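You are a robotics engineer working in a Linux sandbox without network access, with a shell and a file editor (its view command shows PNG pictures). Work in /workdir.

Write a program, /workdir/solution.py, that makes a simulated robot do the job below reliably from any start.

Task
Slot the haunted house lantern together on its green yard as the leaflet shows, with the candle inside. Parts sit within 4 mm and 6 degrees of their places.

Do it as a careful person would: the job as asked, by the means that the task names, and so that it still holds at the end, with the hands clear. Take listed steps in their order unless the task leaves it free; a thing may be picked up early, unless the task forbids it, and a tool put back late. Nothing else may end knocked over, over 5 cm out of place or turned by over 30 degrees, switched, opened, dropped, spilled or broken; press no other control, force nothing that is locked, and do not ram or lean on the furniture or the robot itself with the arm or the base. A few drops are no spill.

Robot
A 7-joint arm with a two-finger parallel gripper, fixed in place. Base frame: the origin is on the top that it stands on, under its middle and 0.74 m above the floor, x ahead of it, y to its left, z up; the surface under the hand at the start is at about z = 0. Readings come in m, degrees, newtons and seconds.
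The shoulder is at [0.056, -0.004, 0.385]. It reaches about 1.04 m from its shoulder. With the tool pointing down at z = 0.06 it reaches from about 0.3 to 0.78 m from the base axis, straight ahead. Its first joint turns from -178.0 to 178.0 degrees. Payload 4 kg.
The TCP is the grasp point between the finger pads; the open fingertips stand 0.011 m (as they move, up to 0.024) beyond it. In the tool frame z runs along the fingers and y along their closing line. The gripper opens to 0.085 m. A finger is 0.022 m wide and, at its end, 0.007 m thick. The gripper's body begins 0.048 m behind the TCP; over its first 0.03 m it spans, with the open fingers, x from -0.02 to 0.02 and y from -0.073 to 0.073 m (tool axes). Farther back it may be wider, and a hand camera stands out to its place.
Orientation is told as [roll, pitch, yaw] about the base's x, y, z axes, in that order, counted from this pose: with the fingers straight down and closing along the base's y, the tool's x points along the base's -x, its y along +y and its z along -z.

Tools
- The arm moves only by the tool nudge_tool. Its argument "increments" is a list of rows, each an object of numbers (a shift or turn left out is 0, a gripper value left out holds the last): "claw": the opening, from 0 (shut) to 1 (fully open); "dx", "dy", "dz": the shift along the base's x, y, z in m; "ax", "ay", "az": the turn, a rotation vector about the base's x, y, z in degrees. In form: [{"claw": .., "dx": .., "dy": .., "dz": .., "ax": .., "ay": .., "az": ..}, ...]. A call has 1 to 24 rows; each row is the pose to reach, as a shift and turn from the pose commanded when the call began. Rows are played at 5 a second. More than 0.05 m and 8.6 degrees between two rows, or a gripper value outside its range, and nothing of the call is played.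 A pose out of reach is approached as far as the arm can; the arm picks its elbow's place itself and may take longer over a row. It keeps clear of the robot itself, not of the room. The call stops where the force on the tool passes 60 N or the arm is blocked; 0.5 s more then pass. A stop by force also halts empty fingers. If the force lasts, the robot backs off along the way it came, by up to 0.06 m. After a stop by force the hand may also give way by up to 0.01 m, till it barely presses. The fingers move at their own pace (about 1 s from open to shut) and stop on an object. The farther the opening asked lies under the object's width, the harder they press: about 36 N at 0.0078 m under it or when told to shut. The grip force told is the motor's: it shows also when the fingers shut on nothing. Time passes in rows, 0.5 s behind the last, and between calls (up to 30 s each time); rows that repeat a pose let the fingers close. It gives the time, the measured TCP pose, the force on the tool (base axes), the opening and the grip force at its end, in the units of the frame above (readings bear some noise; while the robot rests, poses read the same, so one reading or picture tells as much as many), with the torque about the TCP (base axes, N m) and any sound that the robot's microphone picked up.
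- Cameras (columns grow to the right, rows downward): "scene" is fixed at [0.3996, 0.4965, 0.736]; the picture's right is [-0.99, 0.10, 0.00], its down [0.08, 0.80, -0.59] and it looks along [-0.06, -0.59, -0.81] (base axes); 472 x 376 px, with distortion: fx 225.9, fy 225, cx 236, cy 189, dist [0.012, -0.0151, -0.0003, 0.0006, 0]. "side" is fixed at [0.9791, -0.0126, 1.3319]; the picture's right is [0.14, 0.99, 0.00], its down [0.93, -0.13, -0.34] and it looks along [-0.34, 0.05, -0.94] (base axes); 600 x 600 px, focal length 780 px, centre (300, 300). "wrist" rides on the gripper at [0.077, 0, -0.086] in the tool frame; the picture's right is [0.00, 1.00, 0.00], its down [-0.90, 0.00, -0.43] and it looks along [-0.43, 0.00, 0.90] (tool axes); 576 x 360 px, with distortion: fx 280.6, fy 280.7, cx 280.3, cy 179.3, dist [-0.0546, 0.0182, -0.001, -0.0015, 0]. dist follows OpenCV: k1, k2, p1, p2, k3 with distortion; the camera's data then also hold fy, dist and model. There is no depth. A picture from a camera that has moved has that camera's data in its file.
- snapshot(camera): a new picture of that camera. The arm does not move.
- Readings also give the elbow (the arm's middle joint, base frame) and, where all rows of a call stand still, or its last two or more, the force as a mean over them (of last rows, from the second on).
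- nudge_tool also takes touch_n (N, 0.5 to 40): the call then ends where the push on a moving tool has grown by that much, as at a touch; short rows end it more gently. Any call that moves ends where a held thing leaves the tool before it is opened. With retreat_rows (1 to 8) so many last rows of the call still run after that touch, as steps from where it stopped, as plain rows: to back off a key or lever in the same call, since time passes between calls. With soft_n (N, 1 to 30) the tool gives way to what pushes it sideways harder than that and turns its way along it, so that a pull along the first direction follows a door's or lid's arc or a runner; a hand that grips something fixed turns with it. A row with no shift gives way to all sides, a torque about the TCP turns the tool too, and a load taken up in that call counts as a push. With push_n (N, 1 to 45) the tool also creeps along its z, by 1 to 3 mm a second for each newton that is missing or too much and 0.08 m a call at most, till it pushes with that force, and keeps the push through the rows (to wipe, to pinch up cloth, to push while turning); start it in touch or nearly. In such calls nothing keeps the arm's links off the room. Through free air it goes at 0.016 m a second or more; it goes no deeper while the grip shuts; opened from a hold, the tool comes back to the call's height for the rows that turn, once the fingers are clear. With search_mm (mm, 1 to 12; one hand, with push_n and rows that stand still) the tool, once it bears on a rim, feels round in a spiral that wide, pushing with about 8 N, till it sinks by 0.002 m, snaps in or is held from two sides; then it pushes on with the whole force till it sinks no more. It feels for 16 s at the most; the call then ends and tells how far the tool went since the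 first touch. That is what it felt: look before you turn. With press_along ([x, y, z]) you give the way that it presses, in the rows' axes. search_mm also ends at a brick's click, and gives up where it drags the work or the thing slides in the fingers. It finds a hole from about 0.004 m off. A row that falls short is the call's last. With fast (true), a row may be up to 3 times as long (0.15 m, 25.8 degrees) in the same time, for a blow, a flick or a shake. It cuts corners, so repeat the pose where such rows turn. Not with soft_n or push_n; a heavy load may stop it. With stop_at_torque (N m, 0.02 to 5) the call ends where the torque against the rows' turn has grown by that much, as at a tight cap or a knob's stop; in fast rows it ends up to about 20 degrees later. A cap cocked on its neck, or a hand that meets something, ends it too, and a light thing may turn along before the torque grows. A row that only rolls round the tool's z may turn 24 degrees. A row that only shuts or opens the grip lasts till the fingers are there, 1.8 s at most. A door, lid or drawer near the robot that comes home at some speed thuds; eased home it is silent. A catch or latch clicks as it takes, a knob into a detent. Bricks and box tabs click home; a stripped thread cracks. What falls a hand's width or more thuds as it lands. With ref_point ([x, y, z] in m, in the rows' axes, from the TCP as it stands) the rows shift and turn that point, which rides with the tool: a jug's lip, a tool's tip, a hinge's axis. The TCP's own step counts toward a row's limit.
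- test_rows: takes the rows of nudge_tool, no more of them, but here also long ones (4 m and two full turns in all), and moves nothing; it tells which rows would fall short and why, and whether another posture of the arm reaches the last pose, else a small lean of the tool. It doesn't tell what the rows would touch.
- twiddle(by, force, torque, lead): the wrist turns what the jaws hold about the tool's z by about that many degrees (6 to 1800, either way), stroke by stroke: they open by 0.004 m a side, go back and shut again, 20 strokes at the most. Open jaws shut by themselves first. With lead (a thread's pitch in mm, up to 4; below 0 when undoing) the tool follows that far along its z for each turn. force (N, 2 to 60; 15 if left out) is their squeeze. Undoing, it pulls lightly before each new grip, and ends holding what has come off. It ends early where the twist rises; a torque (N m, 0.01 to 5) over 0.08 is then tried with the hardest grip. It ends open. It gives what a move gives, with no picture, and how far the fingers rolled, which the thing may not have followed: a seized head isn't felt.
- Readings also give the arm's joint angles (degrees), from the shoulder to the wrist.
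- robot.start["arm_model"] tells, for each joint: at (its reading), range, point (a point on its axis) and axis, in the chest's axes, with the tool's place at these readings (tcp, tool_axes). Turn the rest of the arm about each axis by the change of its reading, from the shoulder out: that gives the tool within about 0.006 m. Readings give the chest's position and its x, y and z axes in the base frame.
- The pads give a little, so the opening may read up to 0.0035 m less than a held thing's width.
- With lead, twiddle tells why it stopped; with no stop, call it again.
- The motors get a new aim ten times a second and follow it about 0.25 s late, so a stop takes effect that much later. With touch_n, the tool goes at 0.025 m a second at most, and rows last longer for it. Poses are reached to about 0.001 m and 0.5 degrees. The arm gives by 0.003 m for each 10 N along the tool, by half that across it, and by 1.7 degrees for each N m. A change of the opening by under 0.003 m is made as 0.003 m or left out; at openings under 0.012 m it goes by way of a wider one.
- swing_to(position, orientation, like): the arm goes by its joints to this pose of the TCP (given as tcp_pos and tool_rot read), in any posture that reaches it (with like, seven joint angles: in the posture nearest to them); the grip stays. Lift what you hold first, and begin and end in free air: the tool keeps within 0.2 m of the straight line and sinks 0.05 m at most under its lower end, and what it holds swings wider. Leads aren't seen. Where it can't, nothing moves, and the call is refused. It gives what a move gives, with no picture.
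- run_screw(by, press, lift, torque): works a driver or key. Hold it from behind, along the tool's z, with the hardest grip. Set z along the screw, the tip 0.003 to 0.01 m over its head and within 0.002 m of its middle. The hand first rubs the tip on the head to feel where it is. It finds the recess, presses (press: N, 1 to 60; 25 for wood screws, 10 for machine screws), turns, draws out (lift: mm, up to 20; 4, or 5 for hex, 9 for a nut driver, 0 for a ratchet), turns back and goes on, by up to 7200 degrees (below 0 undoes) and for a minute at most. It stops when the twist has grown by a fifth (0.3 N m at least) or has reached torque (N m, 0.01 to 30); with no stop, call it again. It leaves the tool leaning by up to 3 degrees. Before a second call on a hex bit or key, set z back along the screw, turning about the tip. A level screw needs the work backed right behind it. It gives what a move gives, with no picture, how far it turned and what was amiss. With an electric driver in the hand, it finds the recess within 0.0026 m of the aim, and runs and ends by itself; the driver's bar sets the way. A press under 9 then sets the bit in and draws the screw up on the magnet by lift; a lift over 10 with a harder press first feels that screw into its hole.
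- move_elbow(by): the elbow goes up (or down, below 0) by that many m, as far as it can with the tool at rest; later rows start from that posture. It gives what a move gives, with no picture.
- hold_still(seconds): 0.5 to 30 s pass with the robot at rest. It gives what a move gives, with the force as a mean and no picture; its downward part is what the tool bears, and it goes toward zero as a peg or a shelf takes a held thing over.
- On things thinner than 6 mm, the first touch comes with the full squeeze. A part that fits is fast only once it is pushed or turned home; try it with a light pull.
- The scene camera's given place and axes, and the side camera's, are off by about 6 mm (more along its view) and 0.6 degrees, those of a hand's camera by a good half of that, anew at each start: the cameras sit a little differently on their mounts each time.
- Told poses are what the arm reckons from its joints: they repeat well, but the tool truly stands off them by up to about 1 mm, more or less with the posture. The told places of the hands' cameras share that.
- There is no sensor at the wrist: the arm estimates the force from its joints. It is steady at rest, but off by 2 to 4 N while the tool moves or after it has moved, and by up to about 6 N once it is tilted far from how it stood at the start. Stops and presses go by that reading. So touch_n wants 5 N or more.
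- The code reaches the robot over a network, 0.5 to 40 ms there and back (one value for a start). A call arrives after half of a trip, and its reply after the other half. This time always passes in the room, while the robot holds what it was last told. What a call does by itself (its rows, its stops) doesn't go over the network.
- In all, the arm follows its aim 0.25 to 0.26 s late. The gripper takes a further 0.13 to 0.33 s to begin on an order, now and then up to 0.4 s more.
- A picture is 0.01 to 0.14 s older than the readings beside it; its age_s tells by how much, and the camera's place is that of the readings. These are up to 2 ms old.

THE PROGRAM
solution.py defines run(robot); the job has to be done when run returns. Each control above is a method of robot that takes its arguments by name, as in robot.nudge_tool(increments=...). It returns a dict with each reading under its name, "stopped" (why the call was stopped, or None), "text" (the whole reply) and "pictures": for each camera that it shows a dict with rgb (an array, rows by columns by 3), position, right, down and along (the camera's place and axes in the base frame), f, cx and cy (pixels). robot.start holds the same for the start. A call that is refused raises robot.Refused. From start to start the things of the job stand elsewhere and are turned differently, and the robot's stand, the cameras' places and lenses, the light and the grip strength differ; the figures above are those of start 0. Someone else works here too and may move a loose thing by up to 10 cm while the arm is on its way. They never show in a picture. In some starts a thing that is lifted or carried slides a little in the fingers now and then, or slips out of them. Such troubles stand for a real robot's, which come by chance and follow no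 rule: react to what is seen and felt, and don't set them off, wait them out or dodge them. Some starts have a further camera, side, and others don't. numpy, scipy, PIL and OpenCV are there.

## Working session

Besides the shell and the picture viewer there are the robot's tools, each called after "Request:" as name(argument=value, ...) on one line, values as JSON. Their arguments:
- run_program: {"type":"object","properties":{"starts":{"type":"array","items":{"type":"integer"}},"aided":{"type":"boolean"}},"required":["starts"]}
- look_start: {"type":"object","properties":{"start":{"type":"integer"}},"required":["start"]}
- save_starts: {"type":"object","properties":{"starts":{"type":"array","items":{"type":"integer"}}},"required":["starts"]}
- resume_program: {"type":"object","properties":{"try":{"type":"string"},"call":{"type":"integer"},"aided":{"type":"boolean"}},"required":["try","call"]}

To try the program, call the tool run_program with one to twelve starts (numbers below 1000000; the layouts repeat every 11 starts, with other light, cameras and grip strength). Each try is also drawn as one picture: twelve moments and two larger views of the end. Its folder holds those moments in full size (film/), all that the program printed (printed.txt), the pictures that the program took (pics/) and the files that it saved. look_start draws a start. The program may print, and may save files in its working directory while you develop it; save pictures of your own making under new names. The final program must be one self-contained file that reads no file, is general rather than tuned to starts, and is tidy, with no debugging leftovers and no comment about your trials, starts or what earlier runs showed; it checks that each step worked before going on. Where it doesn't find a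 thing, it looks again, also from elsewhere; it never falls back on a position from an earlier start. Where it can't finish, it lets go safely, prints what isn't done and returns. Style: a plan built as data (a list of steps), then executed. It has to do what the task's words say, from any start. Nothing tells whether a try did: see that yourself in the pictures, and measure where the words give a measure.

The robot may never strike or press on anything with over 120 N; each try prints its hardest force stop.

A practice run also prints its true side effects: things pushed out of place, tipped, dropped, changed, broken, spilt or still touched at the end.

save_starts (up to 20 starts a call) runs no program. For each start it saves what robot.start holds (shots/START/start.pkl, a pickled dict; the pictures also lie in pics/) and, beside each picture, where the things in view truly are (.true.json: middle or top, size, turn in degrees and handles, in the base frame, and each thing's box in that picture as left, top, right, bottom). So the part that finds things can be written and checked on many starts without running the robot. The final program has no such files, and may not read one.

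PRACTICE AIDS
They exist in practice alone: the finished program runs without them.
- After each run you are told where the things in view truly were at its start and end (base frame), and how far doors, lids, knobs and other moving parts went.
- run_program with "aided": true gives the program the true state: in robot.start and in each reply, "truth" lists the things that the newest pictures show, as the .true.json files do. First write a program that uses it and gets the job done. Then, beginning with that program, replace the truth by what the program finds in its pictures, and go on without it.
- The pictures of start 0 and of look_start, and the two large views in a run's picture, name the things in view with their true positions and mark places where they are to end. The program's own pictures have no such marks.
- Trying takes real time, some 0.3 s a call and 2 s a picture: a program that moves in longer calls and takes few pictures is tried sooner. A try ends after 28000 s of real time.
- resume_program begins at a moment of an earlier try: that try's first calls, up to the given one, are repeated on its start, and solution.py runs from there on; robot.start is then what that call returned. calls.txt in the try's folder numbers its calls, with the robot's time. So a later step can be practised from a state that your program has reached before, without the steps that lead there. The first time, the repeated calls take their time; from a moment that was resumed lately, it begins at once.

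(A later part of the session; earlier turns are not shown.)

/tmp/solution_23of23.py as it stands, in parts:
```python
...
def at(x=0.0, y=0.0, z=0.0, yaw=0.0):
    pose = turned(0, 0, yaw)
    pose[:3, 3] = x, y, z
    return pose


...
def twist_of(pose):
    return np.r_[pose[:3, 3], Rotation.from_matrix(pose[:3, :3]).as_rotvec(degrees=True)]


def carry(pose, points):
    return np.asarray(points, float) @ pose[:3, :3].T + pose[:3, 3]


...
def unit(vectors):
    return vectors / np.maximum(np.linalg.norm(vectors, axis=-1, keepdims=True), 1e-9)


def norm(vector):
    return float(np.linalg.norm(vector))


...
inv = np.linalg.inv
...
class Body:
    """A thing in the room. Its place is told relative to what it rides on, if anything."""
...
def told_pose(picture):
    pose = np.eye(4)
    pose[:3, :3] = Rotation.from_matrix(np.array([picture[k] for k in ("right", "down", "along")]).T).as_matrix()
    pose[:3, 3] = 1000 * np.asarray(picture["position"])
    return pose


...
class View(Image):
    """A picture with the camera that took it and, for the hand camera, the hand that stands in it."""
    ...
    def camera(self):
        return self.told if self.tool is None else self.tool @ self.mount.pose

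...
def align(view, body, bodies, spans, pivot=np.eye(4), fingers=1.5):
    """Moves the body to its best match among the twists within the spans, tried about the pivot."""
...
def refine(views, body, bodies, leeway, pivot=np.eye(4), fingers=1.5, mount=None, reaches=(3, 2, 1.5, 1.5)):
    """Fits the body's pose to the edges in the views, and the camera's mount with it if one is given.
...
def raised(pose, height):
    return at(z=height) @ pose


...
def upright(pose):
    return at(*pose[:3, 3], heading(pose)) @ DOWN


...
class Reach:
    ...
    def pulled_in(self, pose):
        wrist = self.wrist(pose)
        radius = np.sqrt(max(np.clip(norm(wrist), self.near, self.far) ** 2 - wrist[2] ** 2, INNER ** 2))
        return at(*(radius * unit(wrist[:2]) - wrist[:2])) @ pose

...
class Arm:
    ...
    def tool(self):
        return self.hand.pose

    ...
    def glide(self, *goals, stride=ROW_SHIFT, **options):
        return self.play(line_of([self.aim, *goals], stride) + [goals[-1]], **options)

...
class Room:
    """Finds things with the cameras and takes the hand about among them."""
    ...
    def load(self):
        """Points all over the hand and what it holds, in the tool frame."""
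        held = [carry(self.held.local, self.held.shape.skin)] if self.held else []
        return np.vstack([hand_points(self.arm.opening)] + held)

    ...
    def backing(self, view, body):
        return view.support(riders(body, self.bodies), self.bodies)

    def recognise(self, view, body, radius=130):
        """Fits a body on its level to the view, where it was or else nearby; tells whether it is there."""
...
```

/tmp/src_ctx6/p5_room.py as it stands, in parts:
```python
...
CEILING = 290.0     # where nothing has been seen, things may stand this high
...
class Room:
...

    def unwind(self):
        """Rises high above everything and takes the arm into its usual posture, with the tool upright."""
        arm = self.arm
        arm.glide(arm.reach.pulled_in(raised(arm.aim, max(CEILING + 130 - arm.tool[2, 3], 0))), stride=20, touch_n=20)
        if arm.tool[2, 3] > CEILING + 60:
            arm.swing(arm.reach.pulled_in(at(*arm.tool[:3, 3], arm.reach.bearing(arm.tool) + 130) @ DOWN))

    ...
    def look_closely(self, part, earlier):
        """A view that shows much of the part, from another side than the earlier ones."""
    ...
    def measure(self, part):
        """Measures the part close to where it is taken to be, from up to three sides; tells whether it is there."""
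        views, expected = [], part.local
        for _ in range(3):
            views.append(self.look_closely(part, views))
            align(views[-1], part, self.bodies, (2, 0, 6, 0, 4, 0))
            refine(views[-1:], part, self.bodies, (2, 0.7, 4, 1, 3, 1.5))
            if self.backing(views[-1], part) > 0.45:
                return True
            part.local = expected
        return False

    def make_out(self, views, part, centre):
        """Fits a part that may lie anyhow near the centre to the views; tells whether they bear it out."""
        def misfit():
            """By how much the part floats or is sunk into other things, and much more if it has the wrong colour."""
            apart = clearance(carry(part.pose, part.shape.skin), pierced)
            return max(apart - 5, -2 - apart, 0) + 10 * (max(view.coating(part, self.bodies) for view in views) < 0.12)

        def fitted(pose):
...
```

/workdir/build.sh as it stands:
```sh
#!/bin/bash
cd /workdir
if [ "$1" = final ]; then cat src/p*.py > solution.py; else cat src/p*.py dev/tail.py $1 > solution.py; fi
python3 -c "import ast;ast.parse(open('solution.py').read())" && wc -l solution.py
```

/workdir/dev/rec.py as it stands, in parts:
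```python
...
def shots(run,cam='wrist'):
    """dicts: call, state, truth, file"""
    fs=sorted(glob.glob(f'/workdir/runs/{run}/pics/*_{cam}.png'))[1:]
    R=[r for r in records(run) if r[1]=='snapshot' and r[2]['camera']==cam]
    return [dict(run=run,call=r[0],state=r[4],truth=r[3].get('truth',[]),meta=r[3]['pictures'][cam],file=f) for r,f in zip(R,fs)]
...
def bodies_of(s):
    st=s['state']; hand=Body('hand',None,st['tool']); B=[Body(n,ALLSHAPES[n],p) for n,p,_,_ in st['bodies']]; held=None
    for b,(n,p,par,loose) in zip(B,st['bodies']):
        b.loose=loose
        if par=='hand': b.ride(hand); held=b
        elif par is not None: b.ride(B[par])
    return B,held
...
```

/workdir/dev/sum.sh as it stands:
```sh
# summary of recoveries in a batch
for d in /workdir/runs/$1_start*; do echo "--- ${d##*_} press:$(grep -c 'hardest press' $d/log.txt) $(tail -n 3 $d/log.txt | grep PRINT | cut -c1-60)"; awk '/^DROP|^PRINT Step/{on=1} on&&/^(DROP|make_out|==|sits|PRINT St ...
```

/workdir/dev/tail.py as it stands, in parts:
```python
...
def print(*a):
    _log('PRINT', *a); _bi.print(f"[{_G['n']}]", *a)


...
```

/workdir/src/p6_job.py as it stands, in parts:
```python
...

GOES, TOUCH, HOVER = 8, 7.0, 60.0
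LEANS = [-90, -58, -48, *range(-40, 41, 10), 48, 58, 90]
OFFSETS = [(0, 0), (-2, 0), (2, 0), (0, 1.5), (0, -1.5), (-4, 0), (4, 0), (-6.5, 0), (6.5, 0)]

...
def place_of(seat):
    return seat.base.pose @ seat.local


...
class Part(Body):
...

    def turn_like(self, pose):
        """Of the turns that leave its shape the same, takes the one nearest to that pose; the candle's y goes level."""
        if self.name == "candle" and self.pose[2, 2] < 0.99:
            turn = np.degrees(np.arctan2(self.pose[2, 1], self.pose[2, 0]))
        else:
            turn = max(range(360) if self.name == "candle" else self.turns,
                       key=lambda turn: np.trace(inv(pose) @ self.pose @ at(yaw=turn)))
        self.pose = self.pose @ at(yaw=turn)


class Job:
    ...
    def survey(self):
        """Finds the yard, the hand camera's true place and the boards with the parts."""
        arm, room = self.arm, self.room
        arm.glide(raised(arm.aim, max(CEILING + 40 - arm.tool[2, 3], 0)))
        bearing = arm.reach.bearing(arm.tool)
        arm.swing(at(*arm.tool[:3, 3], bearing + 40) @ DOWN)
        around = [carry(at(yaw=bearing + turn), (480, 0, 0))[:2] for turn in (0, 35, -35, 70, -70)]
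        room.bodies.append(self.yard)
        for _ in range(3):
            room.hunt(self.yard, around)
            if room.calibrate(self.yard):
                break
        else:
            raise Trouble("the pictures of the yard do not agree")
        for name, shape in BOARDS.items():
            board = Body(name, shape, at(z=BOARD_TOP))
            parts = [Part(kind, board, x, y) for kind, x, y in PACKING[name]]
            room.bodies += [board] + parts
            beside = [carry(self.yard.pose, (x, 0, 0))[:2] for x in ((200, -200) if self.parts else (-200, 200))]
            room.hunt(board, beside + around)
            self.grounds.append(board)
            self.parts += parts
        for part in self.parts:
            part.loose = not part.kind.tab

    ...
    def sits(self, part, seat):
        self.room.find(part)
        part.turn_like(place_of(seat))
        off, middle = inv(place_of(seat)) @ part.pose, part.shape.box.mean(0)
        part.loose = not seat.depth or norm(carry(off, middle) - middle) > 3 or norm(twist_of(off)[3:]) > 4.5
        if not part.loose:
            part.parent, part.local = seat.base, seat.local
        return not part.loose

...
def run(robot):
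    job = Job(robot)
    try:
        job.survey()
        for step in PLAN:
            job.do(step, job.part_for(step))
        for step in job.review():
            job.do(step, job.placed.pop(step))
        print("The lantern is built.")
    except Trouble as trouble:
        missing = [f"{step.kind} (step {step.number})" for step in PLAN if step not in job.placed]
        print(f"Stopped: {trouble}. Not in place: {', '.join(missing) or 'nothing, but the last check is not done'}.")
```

Request:
run_program(starts=[260447,5519,402333,7764], aided=true)

```text
start 260447: the program ran to its end; ended at 689 s after 319 calls; force stops 0; side effects: none; picture: runs/021_start260447/film.png
truly, at the start (base frame, m): lantern yard middle [0.488, 0.067, 0.011], turned 46.0 degrees; round-window wall middle [0.273, -0.036, 0.055], turned 44.0 degrees; narrow wall middle [0.19, -0.115, 0.055], turned 44.0 degrees; narrow wall middle [0.709, 0.315, 0.055], turned 45.0 degrees; door wall middle [0.317, -0.082, 0.055], turned 44.0 degrees; rooftop bat middle [0.361, -0.128, 0.035], turned 44.0 degrees; bare tree middle [0.662, 0.361, 0.069], turned 45.0 degrees; gravestone middle [0.755, 0.269, 0.036], turned 45.0 degrees; gravestone middle [0.278, -0.208, 0.036], turned 44.0 degrees; picket fence middle [0.234, -0.162, 0.034], turned 44.0 degrees; picket fence middle [0.405, -0.174, 0.034], turned 44.0 degrees; battery candle middle [0.702, 0.159, 0.05], turned 45.0 degrees; tower roof middle [0.61, 0.258, 0.06], turned 45.0 degrees; lantern fittings board middle [0.689, 0.251, 0.01], turned 45.0 degrees; lantern parts board middle [0.3, -0.143, 0.01], turned 44.0 degrees; lantern leaflet middle [0.256, 0.297, 0.133], turned 56.0 degrees
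truly, at the end (base frame, m): lantern yard middle [0.489, 0.067, 0.011], turned 46.0 degrees; round-window wall middle [0.437, 0.116, 0.057], turned 46.0 degrees; narrow wall middle [0.432, 0.059, 0.057], turned -44.0 degrees; narrow wall middle [0.494, 0.124, 0.057], turned 136.0 degrees; door wall middle [0.489, 0.066, 0.057], turned 46.0 degrees; rooftop bat middle [0.463, 0.092, 0.194], turned 46.0 degrees; bare tree middle [0.523, 0.161, 0.071], turned -134.0 degrees; gravestone middle [0.438, -0.007, 0.038], turned 46.0 degrees; gravestone middle [0.388, 0.034, 0.038], turned 46.0 degrees; picket fence middle [0.593, 0.064, 0.036], turned 46.0 degrees; picket fence middle [0.497, -0.037, 0.036], turned 46.0 degrees; battery candle middle [0.463, 0.091, 0.036], turned 56.0 degrees; tower roof middle [0.463, 0.092, 0.139], turned 47.0 degrees; lantern fittings board middle [0.689, 0.251, 0.01], turned 45.0 degrees; lantern leaflet middle [0.256, 0.297, 0.133], turned 56.0 degrees; lantern parts board middle [0.3, -0.143, 0.01], turned 44.0 degrees
[319] The lantern is built.

start 5519: the program ran to its end; ended at 688 s after 303 calls; force stops 0; side effects: none; picture: runs/021_start5519/film.png
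truly, at the start (base frame, m): lantern yard middle [0.513, 0.036, 0.011], turned 56.0 degrees; round-window wall middle [0.298, -0.075, 0.055], turned 41.0 degrees; narrow wall middle [0.211, -0.15, 0.055], turned 41.0 degrees; narrow wall middle [0.745, 0.279, 0.055], turned 45.0 degrees; door wall middle [0.34, -0.123, 0.055], turned 41.0 degrees; rooftop bat middle [0.382, -0.171, 0.035], turned 41.0 degrees; bare tree middle [0.698, 0.326, 0.069], turned 45.0 degrees; gravestone middle [0.79, 0.233, 0.036], turned 45.0 degrees; gravestone middle [0.296, -0.247, 0.036], turned 41.0 degrees; picket fence middle [0.254, -0.198, 0.034], turned 41.0 degrees; picket fence middle [0.424, -0.219, 0.034], turned 41.0 degrees; battery candle middle [0.737, 0.124, 0.05], turned 45.0 degrees; tower roof middle [0.646, 0.223, 0.06], turned 45.0 degrees; lantern leaflet middle [0.322, 0.285, 0.133], turned 58.0 degrees
truly, at the end (base frame, m): lantern yard middle [0.514, 0.036, 0.011], turned 56.0 degrees; round-window wall middle [0.454, 0.076, 0.057], turned 56.0 degrees; narrow wall middle [0.459, 0.018, 0.057], turned -34.0 degrees; narrow wall middle [0.51, 0.093, 0.057], turned 146.0 degrees; door wall middle [0.514, 0.035, 0.057], turned 56.0 degrees; rooftop bat middle [0.485, 0.055, 0.194], turned 56.0 degrees; bare tree middle [0.531, 0.135, 0.071], turned -124.0 degrees; gravestone middle [0.477, -0.045, 0.038], turned 56.0 degrees; gravestone middle [0.42, -0.014, 0.038], turned 56.0 degrees; picket fence middle [0.617, 0.051, 0.036], turned 56.0 degrees; picket fence middle [0.539, -0.065, 0.036], turned 56.0 degrees; battery candle middle [0.485, 0.056, 0.036], turned 56.0 degrees; tower roof middle [0.484, 0.056, 0.139], turned 56.0 degrees; lantern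 fittings board middle [0.724, 0.216, 0.01], turned 45.0 degrees; lantern leaflet middle [0.322, 0.285, 0.133], turned 58.0 degrees; lantern parts board middle [0.321, -0.183, 0.01], turned 41.0 degrees
[303] The lantern is built.

start 402333: the program ran to its end; ended at 624 s after 287 calls; force stops 0; side effects: none; picture: runs/021_start402333/film.png
truly, at the start (base frame, m): lantern yard middle [0.513, 0.036, 0.011], turned 56.0 degrees; round-window wall middle [0.298, -0.075, 0.055], turned 41.0 degrees; narrow wall middle [0.211, -0.15, 0.055], turned 41.0 degrees; narrow wall middle [0.745, 0.279, 0.055], turned 45.0 degrees; door wall middle [0.34, -0.123, 0.055], turned 41.0 degrees; rooftop bat middle [0.382, -0.171, 0.035], turned 41.0 degrees; bare tree middle [0.698, 0.326, 0.069], turned 45.0 degrees; gravestone middle [0.791, 0.233, 0.036], turned 45.0 degrees; gravestone middle [0.296, -0.247, 0.036], turned 41.0 degrees; picket fence middle [0.254, -0.198, 0.034], turned 41.0 degrees; picket fence middle [0.424, -0.219, 0.034], turned 41.0 degrees; battery candle middle [0.738, 0.124, 0.05], turned 45.0 degrees; tower roof middle [0.646, 0.223, 0.06], turned 45.0 degrees; lantern leaflet middle [0.322, 0.285, 0.133], turned 58.0 degrees
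truly, at the end (base frame, m): lantern yard middle [0.513, 0.036, 0.011], turned 56.0 degrees; round-window wall middle [0.454, 0.075, 0.057], turned 56.0 degrees; narrow wall middle [0.459, 0.018, 0.057], turned -34.0 degrees; narrow wall middle [0.509, 0.093, 0.057], turned 146.0 degrees; door wall middle [0.514, 0.035, 0.057], turned 56.0 degrees; rooftop bat middle [0.485, 0.055, 0.194], turned 56.0 degrees; bare tree middle [0.531, 0.134, 0.071], turned -124.0 degrees; gravestone middle [0.477, -0.046, 0.038], turned 56.0 degrees; gravestone middle [0.42, -0.015, 0.038], turned 56.0 degrees; picket fence middle [0.617, 0.05, 0.036], turned 56.0 degrees; picket fence middle [0.539, -0.066, 0.036], turned 56.0 degrees; battery candle middle [0.484, 0.054, 0.036], turned 56.0 degrees; tower roof middle [0.485, 0.055, 0.139], turned 57.0 degrees; lantern parts board middle [0.321, -0.183, 0.01], turned 41.0 degrees; lantern leaflet middle [0.322, 0.285, 0.133], turned 58.0 degrees; lantern fittings board middle [0.724, 0.216, 0.01], turned 45.0 degrees
[287] The lantern is built.

start 7764: the program ran to its end; ended at 618 s after 284 calls; force stops 0; side effects: none; picture: runs/021_start7764/film.png
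truly, at the start (base frame, m): lantern yard middle [0.527, 0.037, 0.011], turned 44.0 degrees; round-window wall middle [0.302, -0.079, 0.055], turned 48.0 degrees; narrow wall middle [0.226, -0.165, 0.055], turned 48.0 degrees; narrow wall middle [0.745, 0.279, 0.055], turned 45.0 degrees; door wall middle [0.35, -0.122, 0.055], turned 48.0 degrees; rooftop bat middle [0.398, -0.164, 0.035], turned 48.0 degrees; bare tree middle [0.698, 0.326, 0.069], turned 45.0 degrees; gravestone middle [0.79, 0.233, 0.036], turned 45.0 degrees; gravestone middle [0.322, -0.25, 0.036], turned 48.0 degrees; picket fence middle [0.274, -0.208, 0.034], turned 48.0 degrees; picket fence middle [0.446, -0.207, 0.034], turned 48.0 degrees; battery candle middle [0.737, 0.124, 0.05], turned 45.0 degrees; tower roof middle [0.646, 0.223, 0.06], turned 45.0 degrees; lantern parts board middle [0.338, -0.184, 0.01], turned 48.0 degrees
truly, at the end (base frame, m): lantern yard middle [0.527, 0.037, 0.011], turned 44.0 degrees; round-window wall middle [0.478, 0.087, 0.057], turned 44.0 degrees; narrow wall middle [0.471, 0.03, 0.057], turned 134.0 degrees; narrow wall middle [0.535, 0.093, 0.057], turned 134.0 degrees; door wall middle [0.528, 0.036, 0.057], turned 44.0 degrees; rooftop bat middle [0.502, 0.062, 0.194], turned 45.0 degrees; bare tree middle [0.565, 0.13, 0.071], turned -135.0 degrees; gravestone middle [0.475, -0.036, 0.038], turned 45.0 degrees; gravestone middle [0.425, 0.007, 0.038], turned 44.0 degrees; picket fence middle [0.632, 0.03, 0.036], turned 45.0 degrees; picket fence middle [0.532, -0.068, 0.036], turned 44.0 degrees; battery candle middle [0.503, 0.062, 0.036], turned 44.0 degrees; tower roof middle [0.502, 0.062, 0.139], turned 45.0 degrees; lantern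 leaflet middle [0.285, 0.23, 0.133], turned 54.0 degrees; lantern parts board middle [0.338, -0.184, 0.01], turned 48.0 degrees; lantern fittings board middle [0.724, 0.216, 0.01], turned 45.0 degrees
[284] The lantern is built.
```

```bash
cd /workdir; for d in runs/021_*; do echo "--- $d"; grep -n "SLID\|^settled\|^sits.*False\|^measure.*False\|^make_out\|PRINT\|^review\|^sight.*False\|leant\|hardest" $d/log.txt | cut -c1-130 | head -14; grep -B2 "^sits.*False" $d/log.txt | grep "^measure" | cut -c1-170;  grep "^press" $d/log.txt | awk '{printf "%s ", $NF}'; echo; tail -n 12 $d/log.txt | grep "^measure" | cut -c1-170; done
python3 - <<'EOF'
import glob,re,numpy as np,collections
R=collections.defaultdict(list)
for f in glob.glob('/workdir/runs/0[12]*/log.txt'):
    if f.split('/')[3][:3]<'011': continue
    L=open(f).read().split('\n')
    for i,l in enumerate(L):
        m=re.match(r'sits (.*) (True|False)',l)
        if m and L[i-2].startswith('measure') and ' True ' in L[i-2]:
            t=re.search(r'TRUE-est \[(.*?)\] yaw (\S+) tilt (\d+)/(\d+)',L[i-2])
            if t: R[m[1]].append((m[2]=='True',np.linalg.norm(np.array(t[1].split(),float)),int(t[3]),int(t[4])))
for k,v in R.items():
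    a=np.array(v,float); print(k,len(a),'rejected',[(round(r[1],1),r[2],r[3]) for r in a.tolist() if not r[0]],'err pct',np.percentile(a[:,1],[50,95,100]).round(1),'tilt err max',np.abs(a[:,2]-a[:,3]).max())
EOF
```

```text
--- runs/021_start260447
155:held narrow wall SLID [-3.6  0.3  3.9  0.1  2.4  0. ] TRUE-est [0.3 0.9 1.9] yaw -0.0 tilt 1/3
160:held narrow wall SLID [-3.6  0.3  3.9  0.1  2.4  0. ] TRUE-est [0.3 0.  1.5] yaw 0.2 tilt 1/0
172:settled narrow wall [ 0.6  0.3 -0.2  0.1  0.1  0. ]
236:held roof SLID [ 2.1  0.1 17.2  0.1  0.2 -0.2] TRUE-est [ 0.3 -0.5  2.2] yaw -0.2 tilt 0/0
241:held roof SLID [ 2.1  0.1 17.2  0.1  0.2 -0.2] TRUE-est [ 0.2 -0.5  1.1] yaw -0.2 tilt 0/0
253:settled roof [-0.2  0.1  1.   0.1 -0.  -0.2]
261:held roof SLID [ 0.5  0.2  3.9  0.  -0.3 -0.4] TRUE-est [ 0.3 -0.   1.5] yaw 0.5 tilt 0/0
266:held roof SLID [ 0.5  0.2  3.9  0.  -0.3 -0.4] TRUE-est [ 0.1 -0.5  1.3] yaw 0.5 tilt 0/0
278:settled roof [-0.1  0.2  0.7  0.1 -0.1 -0.2]
502:review []
503:PRINT The lantern is built.
0.9 0.8 1.3 -0.4 0.0 0.6 -1.2 -1.0 0.1 0.8 0.7 0.7 1.1 0.8 0.4 
measure narrow wall True [44.28 34.99 -0.96 -0.11 -0.25 91.98] back=0.68 TRUE-est [-0.3 -0.9  1.8] yaw -2.3 tilt 0/0
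--- runs/021_start402333
292:held gravestone SLID [ 0.8  0.2  3.3  0.  -0.5  0. ] TRUE-est [0.7 0.2 0.7] yaw -0.1 tilt 1/1
297:held gravestone SLID [ 0.8  0.2  3.3  0.  -0.5  0. ] TRUE-est [0.6 0.3 0. ] yaw -0.1 tilt 1/0
309:settled gravestone [-0.   0.2 -0.7  0.1 -0.1  0. ]
377:held fence SLID [-0.1  0.3  9.2 -0.  -0.2  0. ] TRUE-est [-0.5  0.7  1.1] yaw -0.3 tilt 0/0
382:held fence SLID [-0.1  0.3  9.2 -0.  -0.2  0. ] TRUE-est [0.1 0.1 0.2] yaw -0.3 tilt 0/0
393:settled fence [ 0.5  0.2 -0.3 -0.   0.   0.1]
453:review []
454:PRINT The lantern is built.
0.7 0.3 0.3 0.4 0.3 0.1 0.4 0.3 0.3 0.2 0.4 -0.1 0.5 0.2 
measure fence True [ 70.06 -78.1    0.06   0.62  -0.19  -0.13] back=0.82 TRUE-est [0.  0.8 0.4] yaw -0.1 tilt 0/1
--- runs/021_start5519
207:measure roof False [-50.29  59.65   7.99   0.     0.    -0.06] back=0.04 TRUE-est [ -6.3 -29.4   0.1] yaw 6.2 tilt 0/0
359:held gravestone SLID [-0.7  0.   2.8 -0.   0.6  0. ] TRUE-est [ 0.8 -0.9  0.2] yaw -0.2 tilt 1/1
364:held gravestone SLID [-0.7  0.   2.8 -0.   0.6  0. ] TRUE-est [ 1.1 -0.2  0.5] yaw -0.1 tilt 0/0
376:settled gravestone [-0.1  0.1 -0.4  0.   0.3  0. ]
475:review []
476:PRINT The lantern is built.
0.9 0.1 -0.4 0.7 -0.0 -0.3 0.1 0.7 0.1 -0.1 -0.0 0.5 0.0 
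measure narrow wall True [44.66 35.6   0.37  0.6  -0.02 90.13] back=0.78 TRUE-est [-1.  -1.1 -0.1] yaw -0.3 tilt 0/1
--- runs/021_start7764
337:held gravestone SLID [-4.3  0.5  6.6  0.1  1.2  0. ] TRUE-est [1.9 0.9 7.5] yaw 0.6 tilt 0/1
342:held gravestone SLID [-4.3  0.5  6.6  0.1  1.2  0. ] TRUE-est [1.  0.8 7.8] yaw 0.4 tilt 1/0
354:settled gravestone [ 0.2  0.4  0.2  0.1 -0.2  0. ]
444:review []
445:PRINT The lantern is built.
0.2 0.1 0.1 0.2 -0.2 0.1 0.0 0.3 0.0 -7.2 -0.1 -0.6 -0.2 
measure fence True [ 69.56 -78.24   0.15   0.82  -0.4    0.09] back=0.78 TRUE-est [-0.2 -0.3 -0.1] yaw 0.2 tilt 0/1
candle 38 rejected [] err pct [1.1 1.9 2.4] tilt err max 1.0
round-window wall 38 rejected [(1.6, 90.0, 90.0)] err pct [0.8 1.6 2.1] tilt err max 1.0
narrow wall 74 rejected [(0.7, 90.0, 90.0), (0.5, 90.0, 90.0)] err pct [1.2 2.3 3.2] tilt err max 1.0
door wall 31 rejected [(0.5, 90.0, 90.0)] err pct [0.9 1.4 1.6] tilt err max 0.0
roof 31 rejected [] err pct [1.3 2.  2.7] tilt err max 0.0
bat 33 rejected [(0.4, 90.0, 88.0), (0.5, 90.0, 88.0), (0.8, 90.0, 88.0)] err pct [1.5 2.7 3.5] tilt err max 2.0
tree 36 rejected [(0.4, 5.0, 5.0), (1.6, 0.0, 0.0), (0.2, 90.0, 90.0)] err pct [0.9 1.9 3.2] tilt err max 1.0
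gravestone 55 rejected [(2.0, 90.0, 90.0)] err pct [1.5 2.  2.7] tilt err max 2.0
fence 53 rejected [(1.5, 90.0, 89.0), (0.6, 90.0, 91.0), (0.8, 90.0, 90.0)] err pct [0.9 1.6 1.9] tilt err max 1.0
```

```bash
cd /workdir/dev; export OMP_NUM_THREADS=1 OPENBLAS_NUM_THREADS=1; cat > /tmp/cd.py <<'EOF'
exec(open('/workdir/dev/rec.py').read())
d='/workdir/runs/020_start260447'; T=[l.split() for l in open(d+'/calls.txt')]; snaps=[int(t[0]) for t in T if t[3]=='snapshot']
fs=dict(zip(snaps,[f for f in sorted(glob.glob(d+'/pics/*.png')) if '/000_' not in f]))
S=shots('021_start260447'); s=[s for s in S if any(b[0]=='candle' and b[2]==0 for b in s['state']['bodies'])][0]
told_mount=inv(s['state']['tool'])@told_pose(s['meta'])
def V(c):
    m=json.load(open(fs[c][:-3]+'json')); return View(dict(m,rgb=cv2.imread(fs[c])[...,::-1].copy()),Body('mount',None,s['state']['mount']),told_pose(m)@inv(told_mount),50 if c in (50,81,112,143) else 64)
room=Room.__new__(Room); room.doubt=0
for cs in [(50,),(81,),(112,),(143,),(54,),(85,),(50,54),(81,85)]:
    B,_=bodies_of(s); room.bodies=B; part=[b for b in B if b.name=='candle'][0]; part.local=at(0,35); views=[]
    for c in cs:
        v=V(c); views.append(v); room.recognise(v,B[0]); align(v,part,B,(2,0,6,0,4,0)); a=twist_of(part.local); refine(views,part,B,(2,0.7,4,1,3,1.5))
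    print(cs,a,twist_of(part.local),round(room.backing(v,part),2),unit(v.camera[:3,3]-part.middle))
EOF
python3 /tmp/cd.py; grep "^measure candle" ../runs/021_start260447/log.txt
```

```text
(50,) [-1. 35.  0.  0.  2. -0.] [ 0.91 34.45  2.5   0.95  0.32  0.19] 0.77 [0.41 0.01 0.91]
(81,) [ 1. 35.  2.  0.  0.  0.] [ 1.21 34.87  2.87  0.57  0.01 -0.05] 0.78 [0.41 0.01 0.91]
(112,) [ 0. 35.  2. -0.  0. -0.] [ 0.3  34.54  2.93  0.92  0.27  0.23] 0.77 [0.41 0.01 0.91]
(143,) [-0. 35. -0. -0.  2. -0.] [ 0.93 34.41  2.42  0.91  0.73  0.2 ] 0.78 [0.41 0.02 0.91]
(54,) [-0. 35.  0.  0.  0.  0.] [ 0.61 34.5   1.92  0.62  0.34 -0.05] 0.76 [0.45 0.01 0.89]
(85,) [ 1. 35.  2.  0.  0. -0.] [ 1.27 34.92  2.51  0.55 -0.24 -0.14] 0.77 [0.45 0.01 0.89]
(50, 54) [ 0.91 34.45  2.5   0.95  0.32  0.19] [ 0.77 34.48  2.25  0.78  0.28  0.28] 0.76 [0.45 0.01 0.89]
(81, 85) [ 1.21 34.87  2.87  0.57  0.01 -0.05] [ 0.93 35.26  2.45  0.91  0.33 -0.17] 0.78 [0.45 0.01 0.89]
measure candle True [ 0.4  34.52  2.43  0.85  0.71  0.27] back=0.79 TRUE-est [-0.7  0.6 -1.6] yaw 9.5 tilt 0/1
```

```bash
cd /workdir; python3 - <<'EOF'
def sub(p,a,b):
    s=open(p).read(); assert s.count(a)==1,(p,a,s.count(a)); open(p,'w').write(s.replace(a,b))
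sub('src/p5_room.py','''    def unwind(self):
        """Rises high above everything and takes the arm into its usual posture, with the tool upright."""
        arm = self.arm
        arm.glide(arm.reach.pulled_in(raised(arm.aim, max(CEILING + 130 - arm.tool[2, 3], 0))), stride=20, touch_n=20)
        if''','''    def rise(self, margin):
        """Takes the hand straight up until it is that much above everything."""
        arm = self.arm
        if arm.tool[2, 3] < CEILING + margin:
            arm.glide(arm.reach.pulled_in(raised(arm.aim, CEILING + margin - arm.tool[2, 3])), stride=20, touch_n=20)

    def unwind(self):
        """Rises high and takes the arm into its usual posture, with the tool upright."""
        arm = self.arm
        self.rise(130)
        if''')
sub('src/p5_room.py','''        """Measures the part close to where it is taken to be, from up to three sides; tells whether it is there."""
        views, expected = [], part.local
        for _ in range(3):
            views.append(self.look_closely(part, views))
            align(views[-1], part, self.bodies, (2, 0, 6, 0, 4, 0))
            refine(views[-1:], part, self.bodies, (2, 0.7, 4, 1, 3, 1.5))
            if self.backing(views[-1], part) > 0.45:
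                return True
            part.local = expected
        return False
''','''        """Measures the part close to where it is taken to be, from up to three sides; tells whether it is there.

        One view says little about depth, so a part that seems to be off is measured from a second side as well.
        """
        views, clear, expected = [], [], part.local
        for _ in range(3):
            views.append(self.look_closely(part, views))
            before = part.local
            align(views[-1], part, self.bodies, (2, 0, 6, 0, 4, 0))
            refine(clear + views[-1:], part, self.bodies, (2, 0.7, 4, 1, 3, 1.5))
            if self.backing(views[-1], part) < 0.45:
                part.local = before
            elif clear or part.astray(part.parent.pose @ expected) < 0.5:
                return True
            else:
                clear.append(views[-1])
        return bool(clear)
''')
sub('src/p6_job.py','''GOES, TOUCH, HOVER = 8, 7.0, 60.0
''','''GOES, TOUCH, HOVER = 8, 7.0, 60.0
ALLOWED_SHIFT, ALLOWED_TURN = 4.0, 6.0
''')
sub('src/p6_job.py','''    def turn_like(self, pose):''','''    def astray(self, pose):
        """How far the part is from that pose, as a share of what the job allows."""
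        off, middle = inv(pose) @ self.pose, self.shape.box.mean(0)
        return max(norm(carry(off, middle) - middle) / ALLOWED_SHIFT, norm(twist_of(off)[3:]) / ALLOWED_TURN)

    def turn_like(self, pose):''')
sub('src/p6_job.py','''        off, middle = inv(place_of(seat)) @ part.pose, part.shape.box.mean(0)
        part.loose = not seat.depth or norm(carry(off, middle) - middle) > 3 or norm(twist_of(off)[3:]) > 4.5
''','''        part.loose = not seat.depth or part.astray(place_of(seat)) > 0.85
''')
sub('src/p6_job.py','''        arm.glide(raised(arm.aim, max(CEILING + 40 - arm.tool[2, 3], 0)))
''','''        room.rise(40)
''')
sub('src/p6_job.py','''or 'nothing, but the last check is not done'}.")''','''or 'nothing, but the last check is not done'}.")
    with contextlib.suppress(Trouble):
        job.room.rise(50)''')
EOF
awk 'length>120{print FILENAME": "FNR}' src/*.py; tail -18 src/p6_job.py; cd dev; export OMP_NUM_THREADS=1 OPENBLAS_NUM_THREADS=1; python3 fake.py 3 s | tail -3 | cut -c1-300; cd ..; ./build.sh
```

```text
        doubtful = [(step, self.placed[step]) for step, backing in shown.items() if backing < 0.3]
        return [step for step, part in doubtful if not self.sits(part, Seat(part.parent, part.local, part.kind.sink))]


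def run(robot):
    job = Job(robot)
    try:
        job.survey()
        for step in PLAN:
            job.do(step, job.part_for(step))
        for step in job.review():
            job.do(step, job.placed.pop(step))
        print("The lantern is built.")
    except Trouble as trouble:
        missing = [f"{step.kind} (step {step.number})" for step in PLAN if step not in job.placed]
        print(f"Stopped: {trouble}. Not in place: {', '.join(missing) or 'nothing, but the last check is not done'}.")
    with contextlib.suppress(Trouble):
        job.room.rise(50)
survey 36; candle lean 0 turn 0 5.4s; candle held [ 60. -15.   0.] 0.0s; round- lean 30 turn 0 1.5s; round- held [-75.  75.  -0.] 0.1s; narrow lean 30 turn 89 1.0s; narrow held [-60.  30.  90.] 0.0s; narrow lean 0 turn 89 1.0s; narrow held [60. 30. 90.] 0.1s; door w lean 0 turn 0 1.7s; door w held [
sim 739 cpu 41
1803 solution.py
```

```bash
cd /workdir; ./build.sh dev/slip.py
```

```text
1833 solution.py
```

Request:
run_program(starts=[260447,1009,15,1007], aided=true)

```text
start 260447: the program ran to its end; ended at 2614 s after 634 calls; force stops 0; side effects: none; picture: runs/022_start260447/film.png
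truly, at the start (base frame, m): lantern yard middle [0.488, 0.067, 0.011], turned 46.0 degrees; round-window wall middle [0.273, -0.036, 0.055], turned 44.0 degrees; narrow wall middle [0.19, -0.115, 0.055], turned 44.0 degrees; narrow wall middle [0.709, 0.315, 0.055], turned 45.0 degrees; door wall middle [0.317, -0.082, 0.055], turned 44.0 degrees; rooftop bat middle [0.361, -0.128, 0.035], turned 44.0 degrees; bare tree middle [0.662, 0.361, 0.069], turned 45.0 degrees; gravestone middle [0.755, 0.269, 0.036], turned 45.0 degrees; gravestone middle [0.278, -0.208, 0.036], turned 44.0 degrees; picket fence middle [0.234, -0.162, 0.034], turned 44.0 degrees; picket fence middle [0.405, -0.174, 0.034], turned 44.0 degrees; battery candle middle [0.702, 0.159, 0.05], turned 45.0 degrees; tower roof middle [0.61, 0.258, 0.06], turned 45.0 degrees; lantern fittings board middle [0.689, 0.251, 0.01], turned 45.0 degrees; lantern parts board middle [0.3, -0.143, 0.01], turned 44.0 degrees; lantern leaflet middle [0.256, 0.297, 0.133], turned 56.0 degrees
truly, at the end (base frame, m): lantern yard middle [0.488, 0.067, 0.011], turned 46.0 degrees; round-window wall middle [0.437, 0.116, 0.057], turned 46.0 degrees; narrow wall middle [0.432, 0.058, 0.057], turned -43.0 degrees; narrow wall middle [0.494, 0.124, 0.057], turned 136.0 degrees; door wall middle [0.489, 0.066, 0.057], turned 46.0 degrees; rooftop bat middle [0.464, 0.091, 0.194], turned 46.0 degrees; bare tree middle [0.523, 0.16, 0.071], turned -134.0 degrees; gravestone middle [0.51, 0.06, 0.053], turned 46.0 degrees; gravestone middle [0.387, 0.033, 0.038], turned 46.0 degrees; picket fence middle [0.234, -0.162, 0.034], turned 44.0 degrees; picket fence middle [0.405, -0.174, 0.034], turned 44.0 degrees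; battery candle middle [0.463, 0.091, 0.036], turned 46.0 degrees; tower roof middle [0.464, 0.091, 0.139], turned 47.0 degrees; lantern parts board middle [0.3, -0.143, 0.01], turned 44.0 degrees
[120] Step 5, door wall: the arm fell short of where it was sent.
[170] Step 6, roof: the arm fell short of where it was sent.
[285] Step 9, gravestone: the arm fell short of where it was sent.
[336] Step 9, gravestone: the gravestone is not to be seen.
[384] Step 9, gravestone: the gravestone is not to be seen.
[432] Step 9, gravestone: the gravestone is not to be seen.
[482] Step 9, gravestone: the gravestone is not to be seen.
[532] Step 9, gravestone: the gravestone is not to be seen.
[582] Step 9, gravestone: the gravestone is not to be seen.
[632] Step 9, gravestone: the gravestone is not to be seen.
[633] Stopped: the gravestone could not be put in its place. Not in place: gravestone (step 9), fence (step 10), fence (step 10).

start 1009: the program ran to its end; ended at 779 s after 319 calls; force stops 0; side effects: none; picture: runs/022_start1009/film.png
truly, at the start (base frame, m): lantern yard middle [0.513, 0.036, 0.011], turned 56.0 degrees; round-window wall middle [0.298, -0.075, 0.055], turned 41.0 degrees; narrow wall middle [0.211, -0.15, 0.055], turned 41.0 degrees; narrow wall middle [0.745, 0.279, 0.055], turned 45.0 degrees; door wall middle [0.34, -0.123, 0.055], turned 41.0 degrees; rooftop bat middle [0.382, -0.171, 0.035], turned 41.0 degrees; bare tree middle [0.698, 0.326, 0.069], turned 45.0 degrees; gravestone middle [0.791, 0.233, 0.036], turned 45.0 degrees; gravestone middle [0.296, -0.247, 0.036], turned 41.0 degrees; picket fence middle [0.254, -0.198, 0.034], turned 41.0 degrees; picket fence middle [0.424, -0.219, 0.034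], turned 41.0 degrees; battery candle middle [0.738, 0.124, 0.05], turned 45.0 degrees; tower roof middle [0.646, 0.223, 0.06], turned 45.0 degrees; lantern leaflet middle [0.322, 0.285, 0.133], turned 58.0 degrees; lantern fittings board middle [0.724, 0.216, 0.01], turned 45.0 degrees
truly, at the end (base frame, m): lantern yard middle [0.513, 0.036, 0.011], turned 56.0 degrees; round-window wall middle [0.454, 0.075, 0.057], turned 56.0 degrees; narrow wall middle [0.459, 0.018, 0.057], turned -34.0 degrees; narrow wall middle [0.509, 0.092, 0.057], turned 146.0 degrees; door wall middle [0.515, 0.035, 0.057], turned 56.0 degrees; rooftop bat middle [0.485, 0.055, 0.194], turned 56.0 degrees; bare tree middle [0.531, 0.134, 0.071], turned -124.0 degrees; gravestone middle [0.477, -0.046, 0.038], turned 56.0 degrees; gravestone middle [0.42, -0.015, 0.038], turned 56.0 degrees; picket fence middle [0.617, 0.05, 0.036], turned 57.0 degrees; picket fence middle [0.54, -0.066, 0.036], turned 56.0 degrees; battery candle middle [0.485, 0.055, 0.036], turned 56.0 degrees; tower roof middle [0.485, 0.055, 0.139], turned 57.0 degrees; lantern leaflet middle [0.322, 0.285, 0.133], turned 58.0 degrees; lantern parts board middle [0.321, -0.183, 0.01], turned 41.0 degrees; lantern fittings board middle [0.724, 0.216, 0.01], turned 45.0 degrees
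[116] Step 5, door wall: the arm fell short of where it was sent.
[208] Step 9, gravestone: the arm fell short of where it was sent.
[287] Step 10, fence: the arm fell short of where it was sent.
[318] The lantern is built.

start 15: the program ran to its end; ended at 1272 s after 505 calls; force stops 0; side effects: none; picture: runs/022_start15/film.png
truly, at the start (base frame, m): lantern yard middle [0.362, 0.313, 0.011], turned 86.0 degrees; round-window wall middle [0.296, 0.1, 0.055], turned 91.0 degrees; narrow wall middle [0.299, -0.015, 0.055], turned 91.0 degrees; narrow wall middle [0.383, 0.666, 0.055], turned 91.0 degrees; door wall middle [0.36, 0.101, 0.055], turned 91.0 degrees; rooftop bat middle [0.424, 0.102, 0.035], turned 91.0 degrees; bare tree middle [0.317, 0.665, 0.069], turned 91.0 degrees; gravestone middle [0.448, 0.666, 0.036], turned 91.0 degrees; gravestone middle [0.427, -0.013, 0.036], turned 91.0 degrees; picket fence middle [0.363, -0.014, 0.034], turned 91.0 degrees; picket fence middle [0.488, 0.104, 0.034], turned 91.0 degrees; battery candle middle [0.49, 0.552, 0.05], turned 91.0 degrees; tower roof middle [0.355, 0.555, 0.06], turned 91.0 degrees; lantern leaflet middle [0.09, 0.364, 0.133], turned 96.0 degrees; lantern fittings board middle [0.415, 0.606, 0.01], turned 91.0 degrees
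truly, at the end (base frame, m): lantern yard middle [0.362, 0.313, 0.011], turned 86.0 degrees; round-window wall middle [0.289, 0.318, 0.057], turned 86.0 degrees; narrow wall middle [0.324, 0.27, 0.057], turned 176.0 degrees; narrow wall middle [0.33, 0.362, 0.057], turned 176.0 degrees; door wall middle [0.363, 0.313, 0.057], turned 86.0 degrees; rooftop bat middle [0.323, 0.319, 0.194], turned 85.0 degrees; bare tree middle [0.328, 0.407, 0.071], turned -94.0 degrees; gravestone middle [0.371, 0.224, 0.038], turned 86.0 degrees; gravestone middle [0.306, 0.223, 0.038], turned 86.0 degrees; picket fence middle [0.444, 0.378, 0.036], turned 86.0 degrees; picket fence middle [0.435, 0.238, 0.036], turned 86.0 degrees; battery candle middle [0.327, 0.316, 0.036], turned 78.0 degrees; tower roof middle [0.322, 0.319, 0.139], turned 86.0 degrees; lantern leaflet middle [0.09, 0.364, 0.133], turned 96.0 degrees; lantern parts board middle [0.394, 0.047, 0.01], turned 91.0 degrees
[57] Step 3, round-window wall: the arm fell short of where it was sent.
[166] Step 6, roof: the arm fell short of where it was sent.
[204] Step 7, bat: the arm fell short of where it was sent.
[475] Step 6, roof: no grip was found that the hand has room for.
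[479] Step 6, roof: no grip was found that the hand has room for.
[483] Step 6, roof: no grip was found that the hand has room for.
[487] Step 6, roof: no grip was found that the hand has room for.
[491] Step 6, roof: no grip was found that the hand has room for.
[495] Step 6, roof: no grip was found that the hand has room for.
[499] Step 6, roof: no grip was found that the hand has room for.
[503] Step 6, roof: no grip was found that the hand has room for.
[504] Stopped: the roof could not be put in its place. Not in place: roof (step 6).

start 1007: the program ran to its end; ended at 1180 s after 439 calls; force stops 0; side effects: none; picture: runs/022_start1007/film.png
truly, at the start (base frame, m): lantern yard middle [0.526, 0.034, 0.011], turned 51.0 degrees; round-window wall middle [0.302, -0.056, 0.055], turned 46.0 degrees; narrow wall middle [0.222, -0.139, 0.055], turned 46.0 degrees; narrow wall middle [0.745, 0.279, 0.055], turned 45.0 degrees; door wall middle [0.348, -0.1, 0.055], turned 46.0 degrees; rooftop bat middle [0.394, -0.144, 0.035], turned 46.0 degrees; bare tree middle [0.698, 0.326, 0.069], turned 45.0 degrees; gravestone middle [0.79, 0.233, 0.036], turned 45.0 degrees; gravestone middle [0.315, -0.227, 0.036], turned 46.0 degrees; picket fence middle [0.268, -0.183, 0.034], turned 46.0 degrees; picket fence middle [0.44, -0.188, 0.034], turned 46.0 degrees; battery candle middle [0.737, 0.124, 0.05], turned 45.0 degrees; tower roof middle [0.646, 0.223, 0.06], turned 45.0 degrees; lantern leaflet middle [0.278, 0.234, 0.133], turned 43.0 degrees
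truly, at the end (base frame, m): lantern yard middle [0.526, 0.034, 0.011], turned 51.0 degrees; round-window wall middle [0.471, 0.078, 0.057], turned 51.0 degrees; narrow wall middle [0.471, 0.02, 0.057], turned 141.0 degrees; narrow wall middle [0.527, 0.091, 0.057], turned 142.0 degrees; door wall middle [0.527, 0.033, 0.057], turned 51.0 degrees; rooftop bat middle [0.5, 0.056, 0.194], turned 51.0 degrees; bare tree middle [0.552, 0.13, 0.071], turned -129.0 degrees; gravestone middle [0.483, -0.044, 0.038], turned 51.0 degrees; gravestone middle [0.428, -0.009, 0.038], turned 51.0 degrees; picket fence middle [0.631, 0.04, 0.036], turned 51.0 degrees; picket fence middle [0.544, -0.07, 0.036], turned 52.0 degrees; battery candle middle [0.499, 0.055, 0.036], turned 52.0 degrees; tower roof middle [0.5, 0.056, 0.139], turned 52.0 degrees; lantern fittings board middle [0.724, 0.216, 0.01], turned 45.0 degrees; lantern parts board middle [0.334, -0.162, 0.01], turned 46.0 degrees; lantern leaflet middle [0.278, 0.234, 0.133], turned 43.0 degrees
[74] Step 4, narrow wall: the arm fell short of where it was sent.
[123] Step 4, narrow wall: no grip was found that the hand has room for.
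[356] Step 10, fence: the arm fell short of where it was sent.
[392] Step 10, fence: the arm fell short of where it was sent.
[438] The lantern is built.
```

```bash
cd /workdir; ./build.sh final; bash dev/sum.sh 022; grep -h "^measure candle" runs/022_*/log.txt | cut -c1-150
```

```text
1671 solution.py
--- start1007 press:0 PRINT The lantern is built.

   narrow wall 12 19;False [0.14 0.05 0.4 ]  [-245.1 -74.2 64.4] tilt 90/161 ;False [0.34 0.62 0.42]  [ 33.3 -78.1 250.9] tilt 90/90 ;False [0.33 0.31 0.33]  [296.4 139.1 -0.7] tilt 90/7 ;False [0.56 0.48 0.56]  [ 1. 1.3 15.1] tilt 90/89 ;True [0.81 0.8 0.82]  [-0.6 0.4 -0.5] tilt 90/90 ;PRINT Step 4, narrow wall: no grip was found that the hand has room for.;True [0.93 0.87 0.85]  [ 0.1 0.5 -0.4] tilt 90/90 ;grip w=64 seat yard False ;sits False;grip w=64 seat parts board False ;sits True;grip w=6.0 seat yard True ;sits True;
   fence 2 8;True [0.82 0.84 0.83]  [ 0.4 -0.1 0.3] tilt 0/1 ;grip w=6.0 seat yard True ;sits True;
   fence 7 22;True [0.56 0.7 0.83]  [0.2 0.1 0.4] tilt 0/0 ;grip w=6.0 seat yard True ;held w=6.0 seat fittings board False ;settled fence [ 0.7 0.5 -0.5 0.1 -0.2 0. ];sits True;

--- start1009 press:0 PRINT The lantern is built.

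   door wall 1 11;True [1. 0.65 0.92]  [-0.9 0.1 0.1] tilt 0/0 ;grip w=6.0 seat yard True ;sits True;
   gravestone 4 11;True [0.48 0.59 0.72]  [-0.9 -0.1 0.7] tilt 0/0 ;grip w=6.0 seat yard True ;sits True;
   fence 10 21;True [0.38 0.68 0.65]  [-0.7 0.3 -0.2] tilt 0/1 ;grip w=6.0 seat yard True ;sits True;

--- start15 press:0 PRINT Stopped: the roof could not be put in its place. Not i

   round-window wall 4 10;True [0.79 0.96 0.83]  [0.1 0.1 0.1] tilt 112/113 ;grip w=36 seat yard False ;sits False;grip w=36 seat yard True ;sits True;
   roof 0 12;True [0.83 0.65 0.62]  [-0. 0.3 0.4] tilt 0/0 ;grip w=28 seat yard True ;sits True;
   bat 9 16;True [0.25 0.68 0.77]  [-0.1 -0.3 0.8] tilt 68/68 ;grip w=6.0 seat parts board False ;held w=6.0 seat parts board False ;settled bat [ 0.3 0.3 2.2 0. -0.4 0. ];held w=6.0 seat parts board False ;settled bat [-22.3 0.3 8.9 0. 15.1 -0. ];True [0.66 0.72 0.48]  [0. 0.2 0.7] tilt 0/0 ;sits False;grip w=6.0 seat roof True ;sits True;PRINT Step 6, roof: no grip was found that the hand has room for.;

--- start260447 press:0 PRINT Stopped: the gravestone could not be put in its place.

   door wall 0 12;True [0.81 0.45 0.77]  [ 0.2 -0.7 -0.5] tilt 0/0 ;grip w=6.0 seat yard True ;held w=6.0 seat yard False ;settled door wall [ 0.5 0.4 -0. 0. 0.3 -0. ];sits True;grip w=28 seat yard True ;
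   roof 7 12;True [0.66 0.69 0.46]  [ 0.7 -1.5 -0.9] tilt 32/32 ;grip w=28 seat yard True ;sits True;
   gravestone 14 21;False [0.03 0.19 0.14]  [-87.7 123.1 7.7] tilt 0/85 ;False [0.34 0.46 0.55]  [-0.2 -0.1 -1.6] tilt 0/179 ;False [0.25 0.13 0.11]  [-166.7 -171.2 -179.7] tilt 0/93 ;False [0.36 0.29 0.21]  [ 79.5 162.3 -90.6] tilt 0/29 ;False [0.18 0.04 0.12]  [-17.7 37.6 -11.4] tilt 0/86 ;False [0.2 0.06 0.04]  [-55.7 -60.7 -12.4] tilt 0/159 ;PRINT Step 9, gravestone: the gravestone is not to be seen.;False [0.07 0.43 0. ]  [ 55.9 116.9 28.2] tilt 0/56 ;False [0.29 0.68 0.59]  [-0.1 -0.2 -1.3] tilt 0/1 ;False [0. 0.31 0.03]  [ -15.2 -48. -105.5] tilt 0/77 ;False [0.34 0.29 0.29]  [-18.5 165

measure candle True [-0.   34.78  0.84  0.83  0.23  0.14] back=0.79 TRUE-est [-0.   0.4 -1.5] yaw 0.5 tilt 0/1
measure candle True [ 0.5  34.6   1.42  0.75 -0.24  0.23] back=0.81 TRUE-est [-0.9  0.1 -0.8] yaw -0.5 tilt 0/1
measure candle True [ 0.17 35.01  0.85  0.41  0.38 -0.04] back=0.82 TRUE-est [ 0.4  0.  -0.5] yaw -8.2 tilt 0/1
measure candle True [-0.24 34.68  1.38 -0.2   0.36 -0.23] back=0.75 TRUE-est [-0.3  0.4 -1.1] yaw -0.1 tilt 0/0
```

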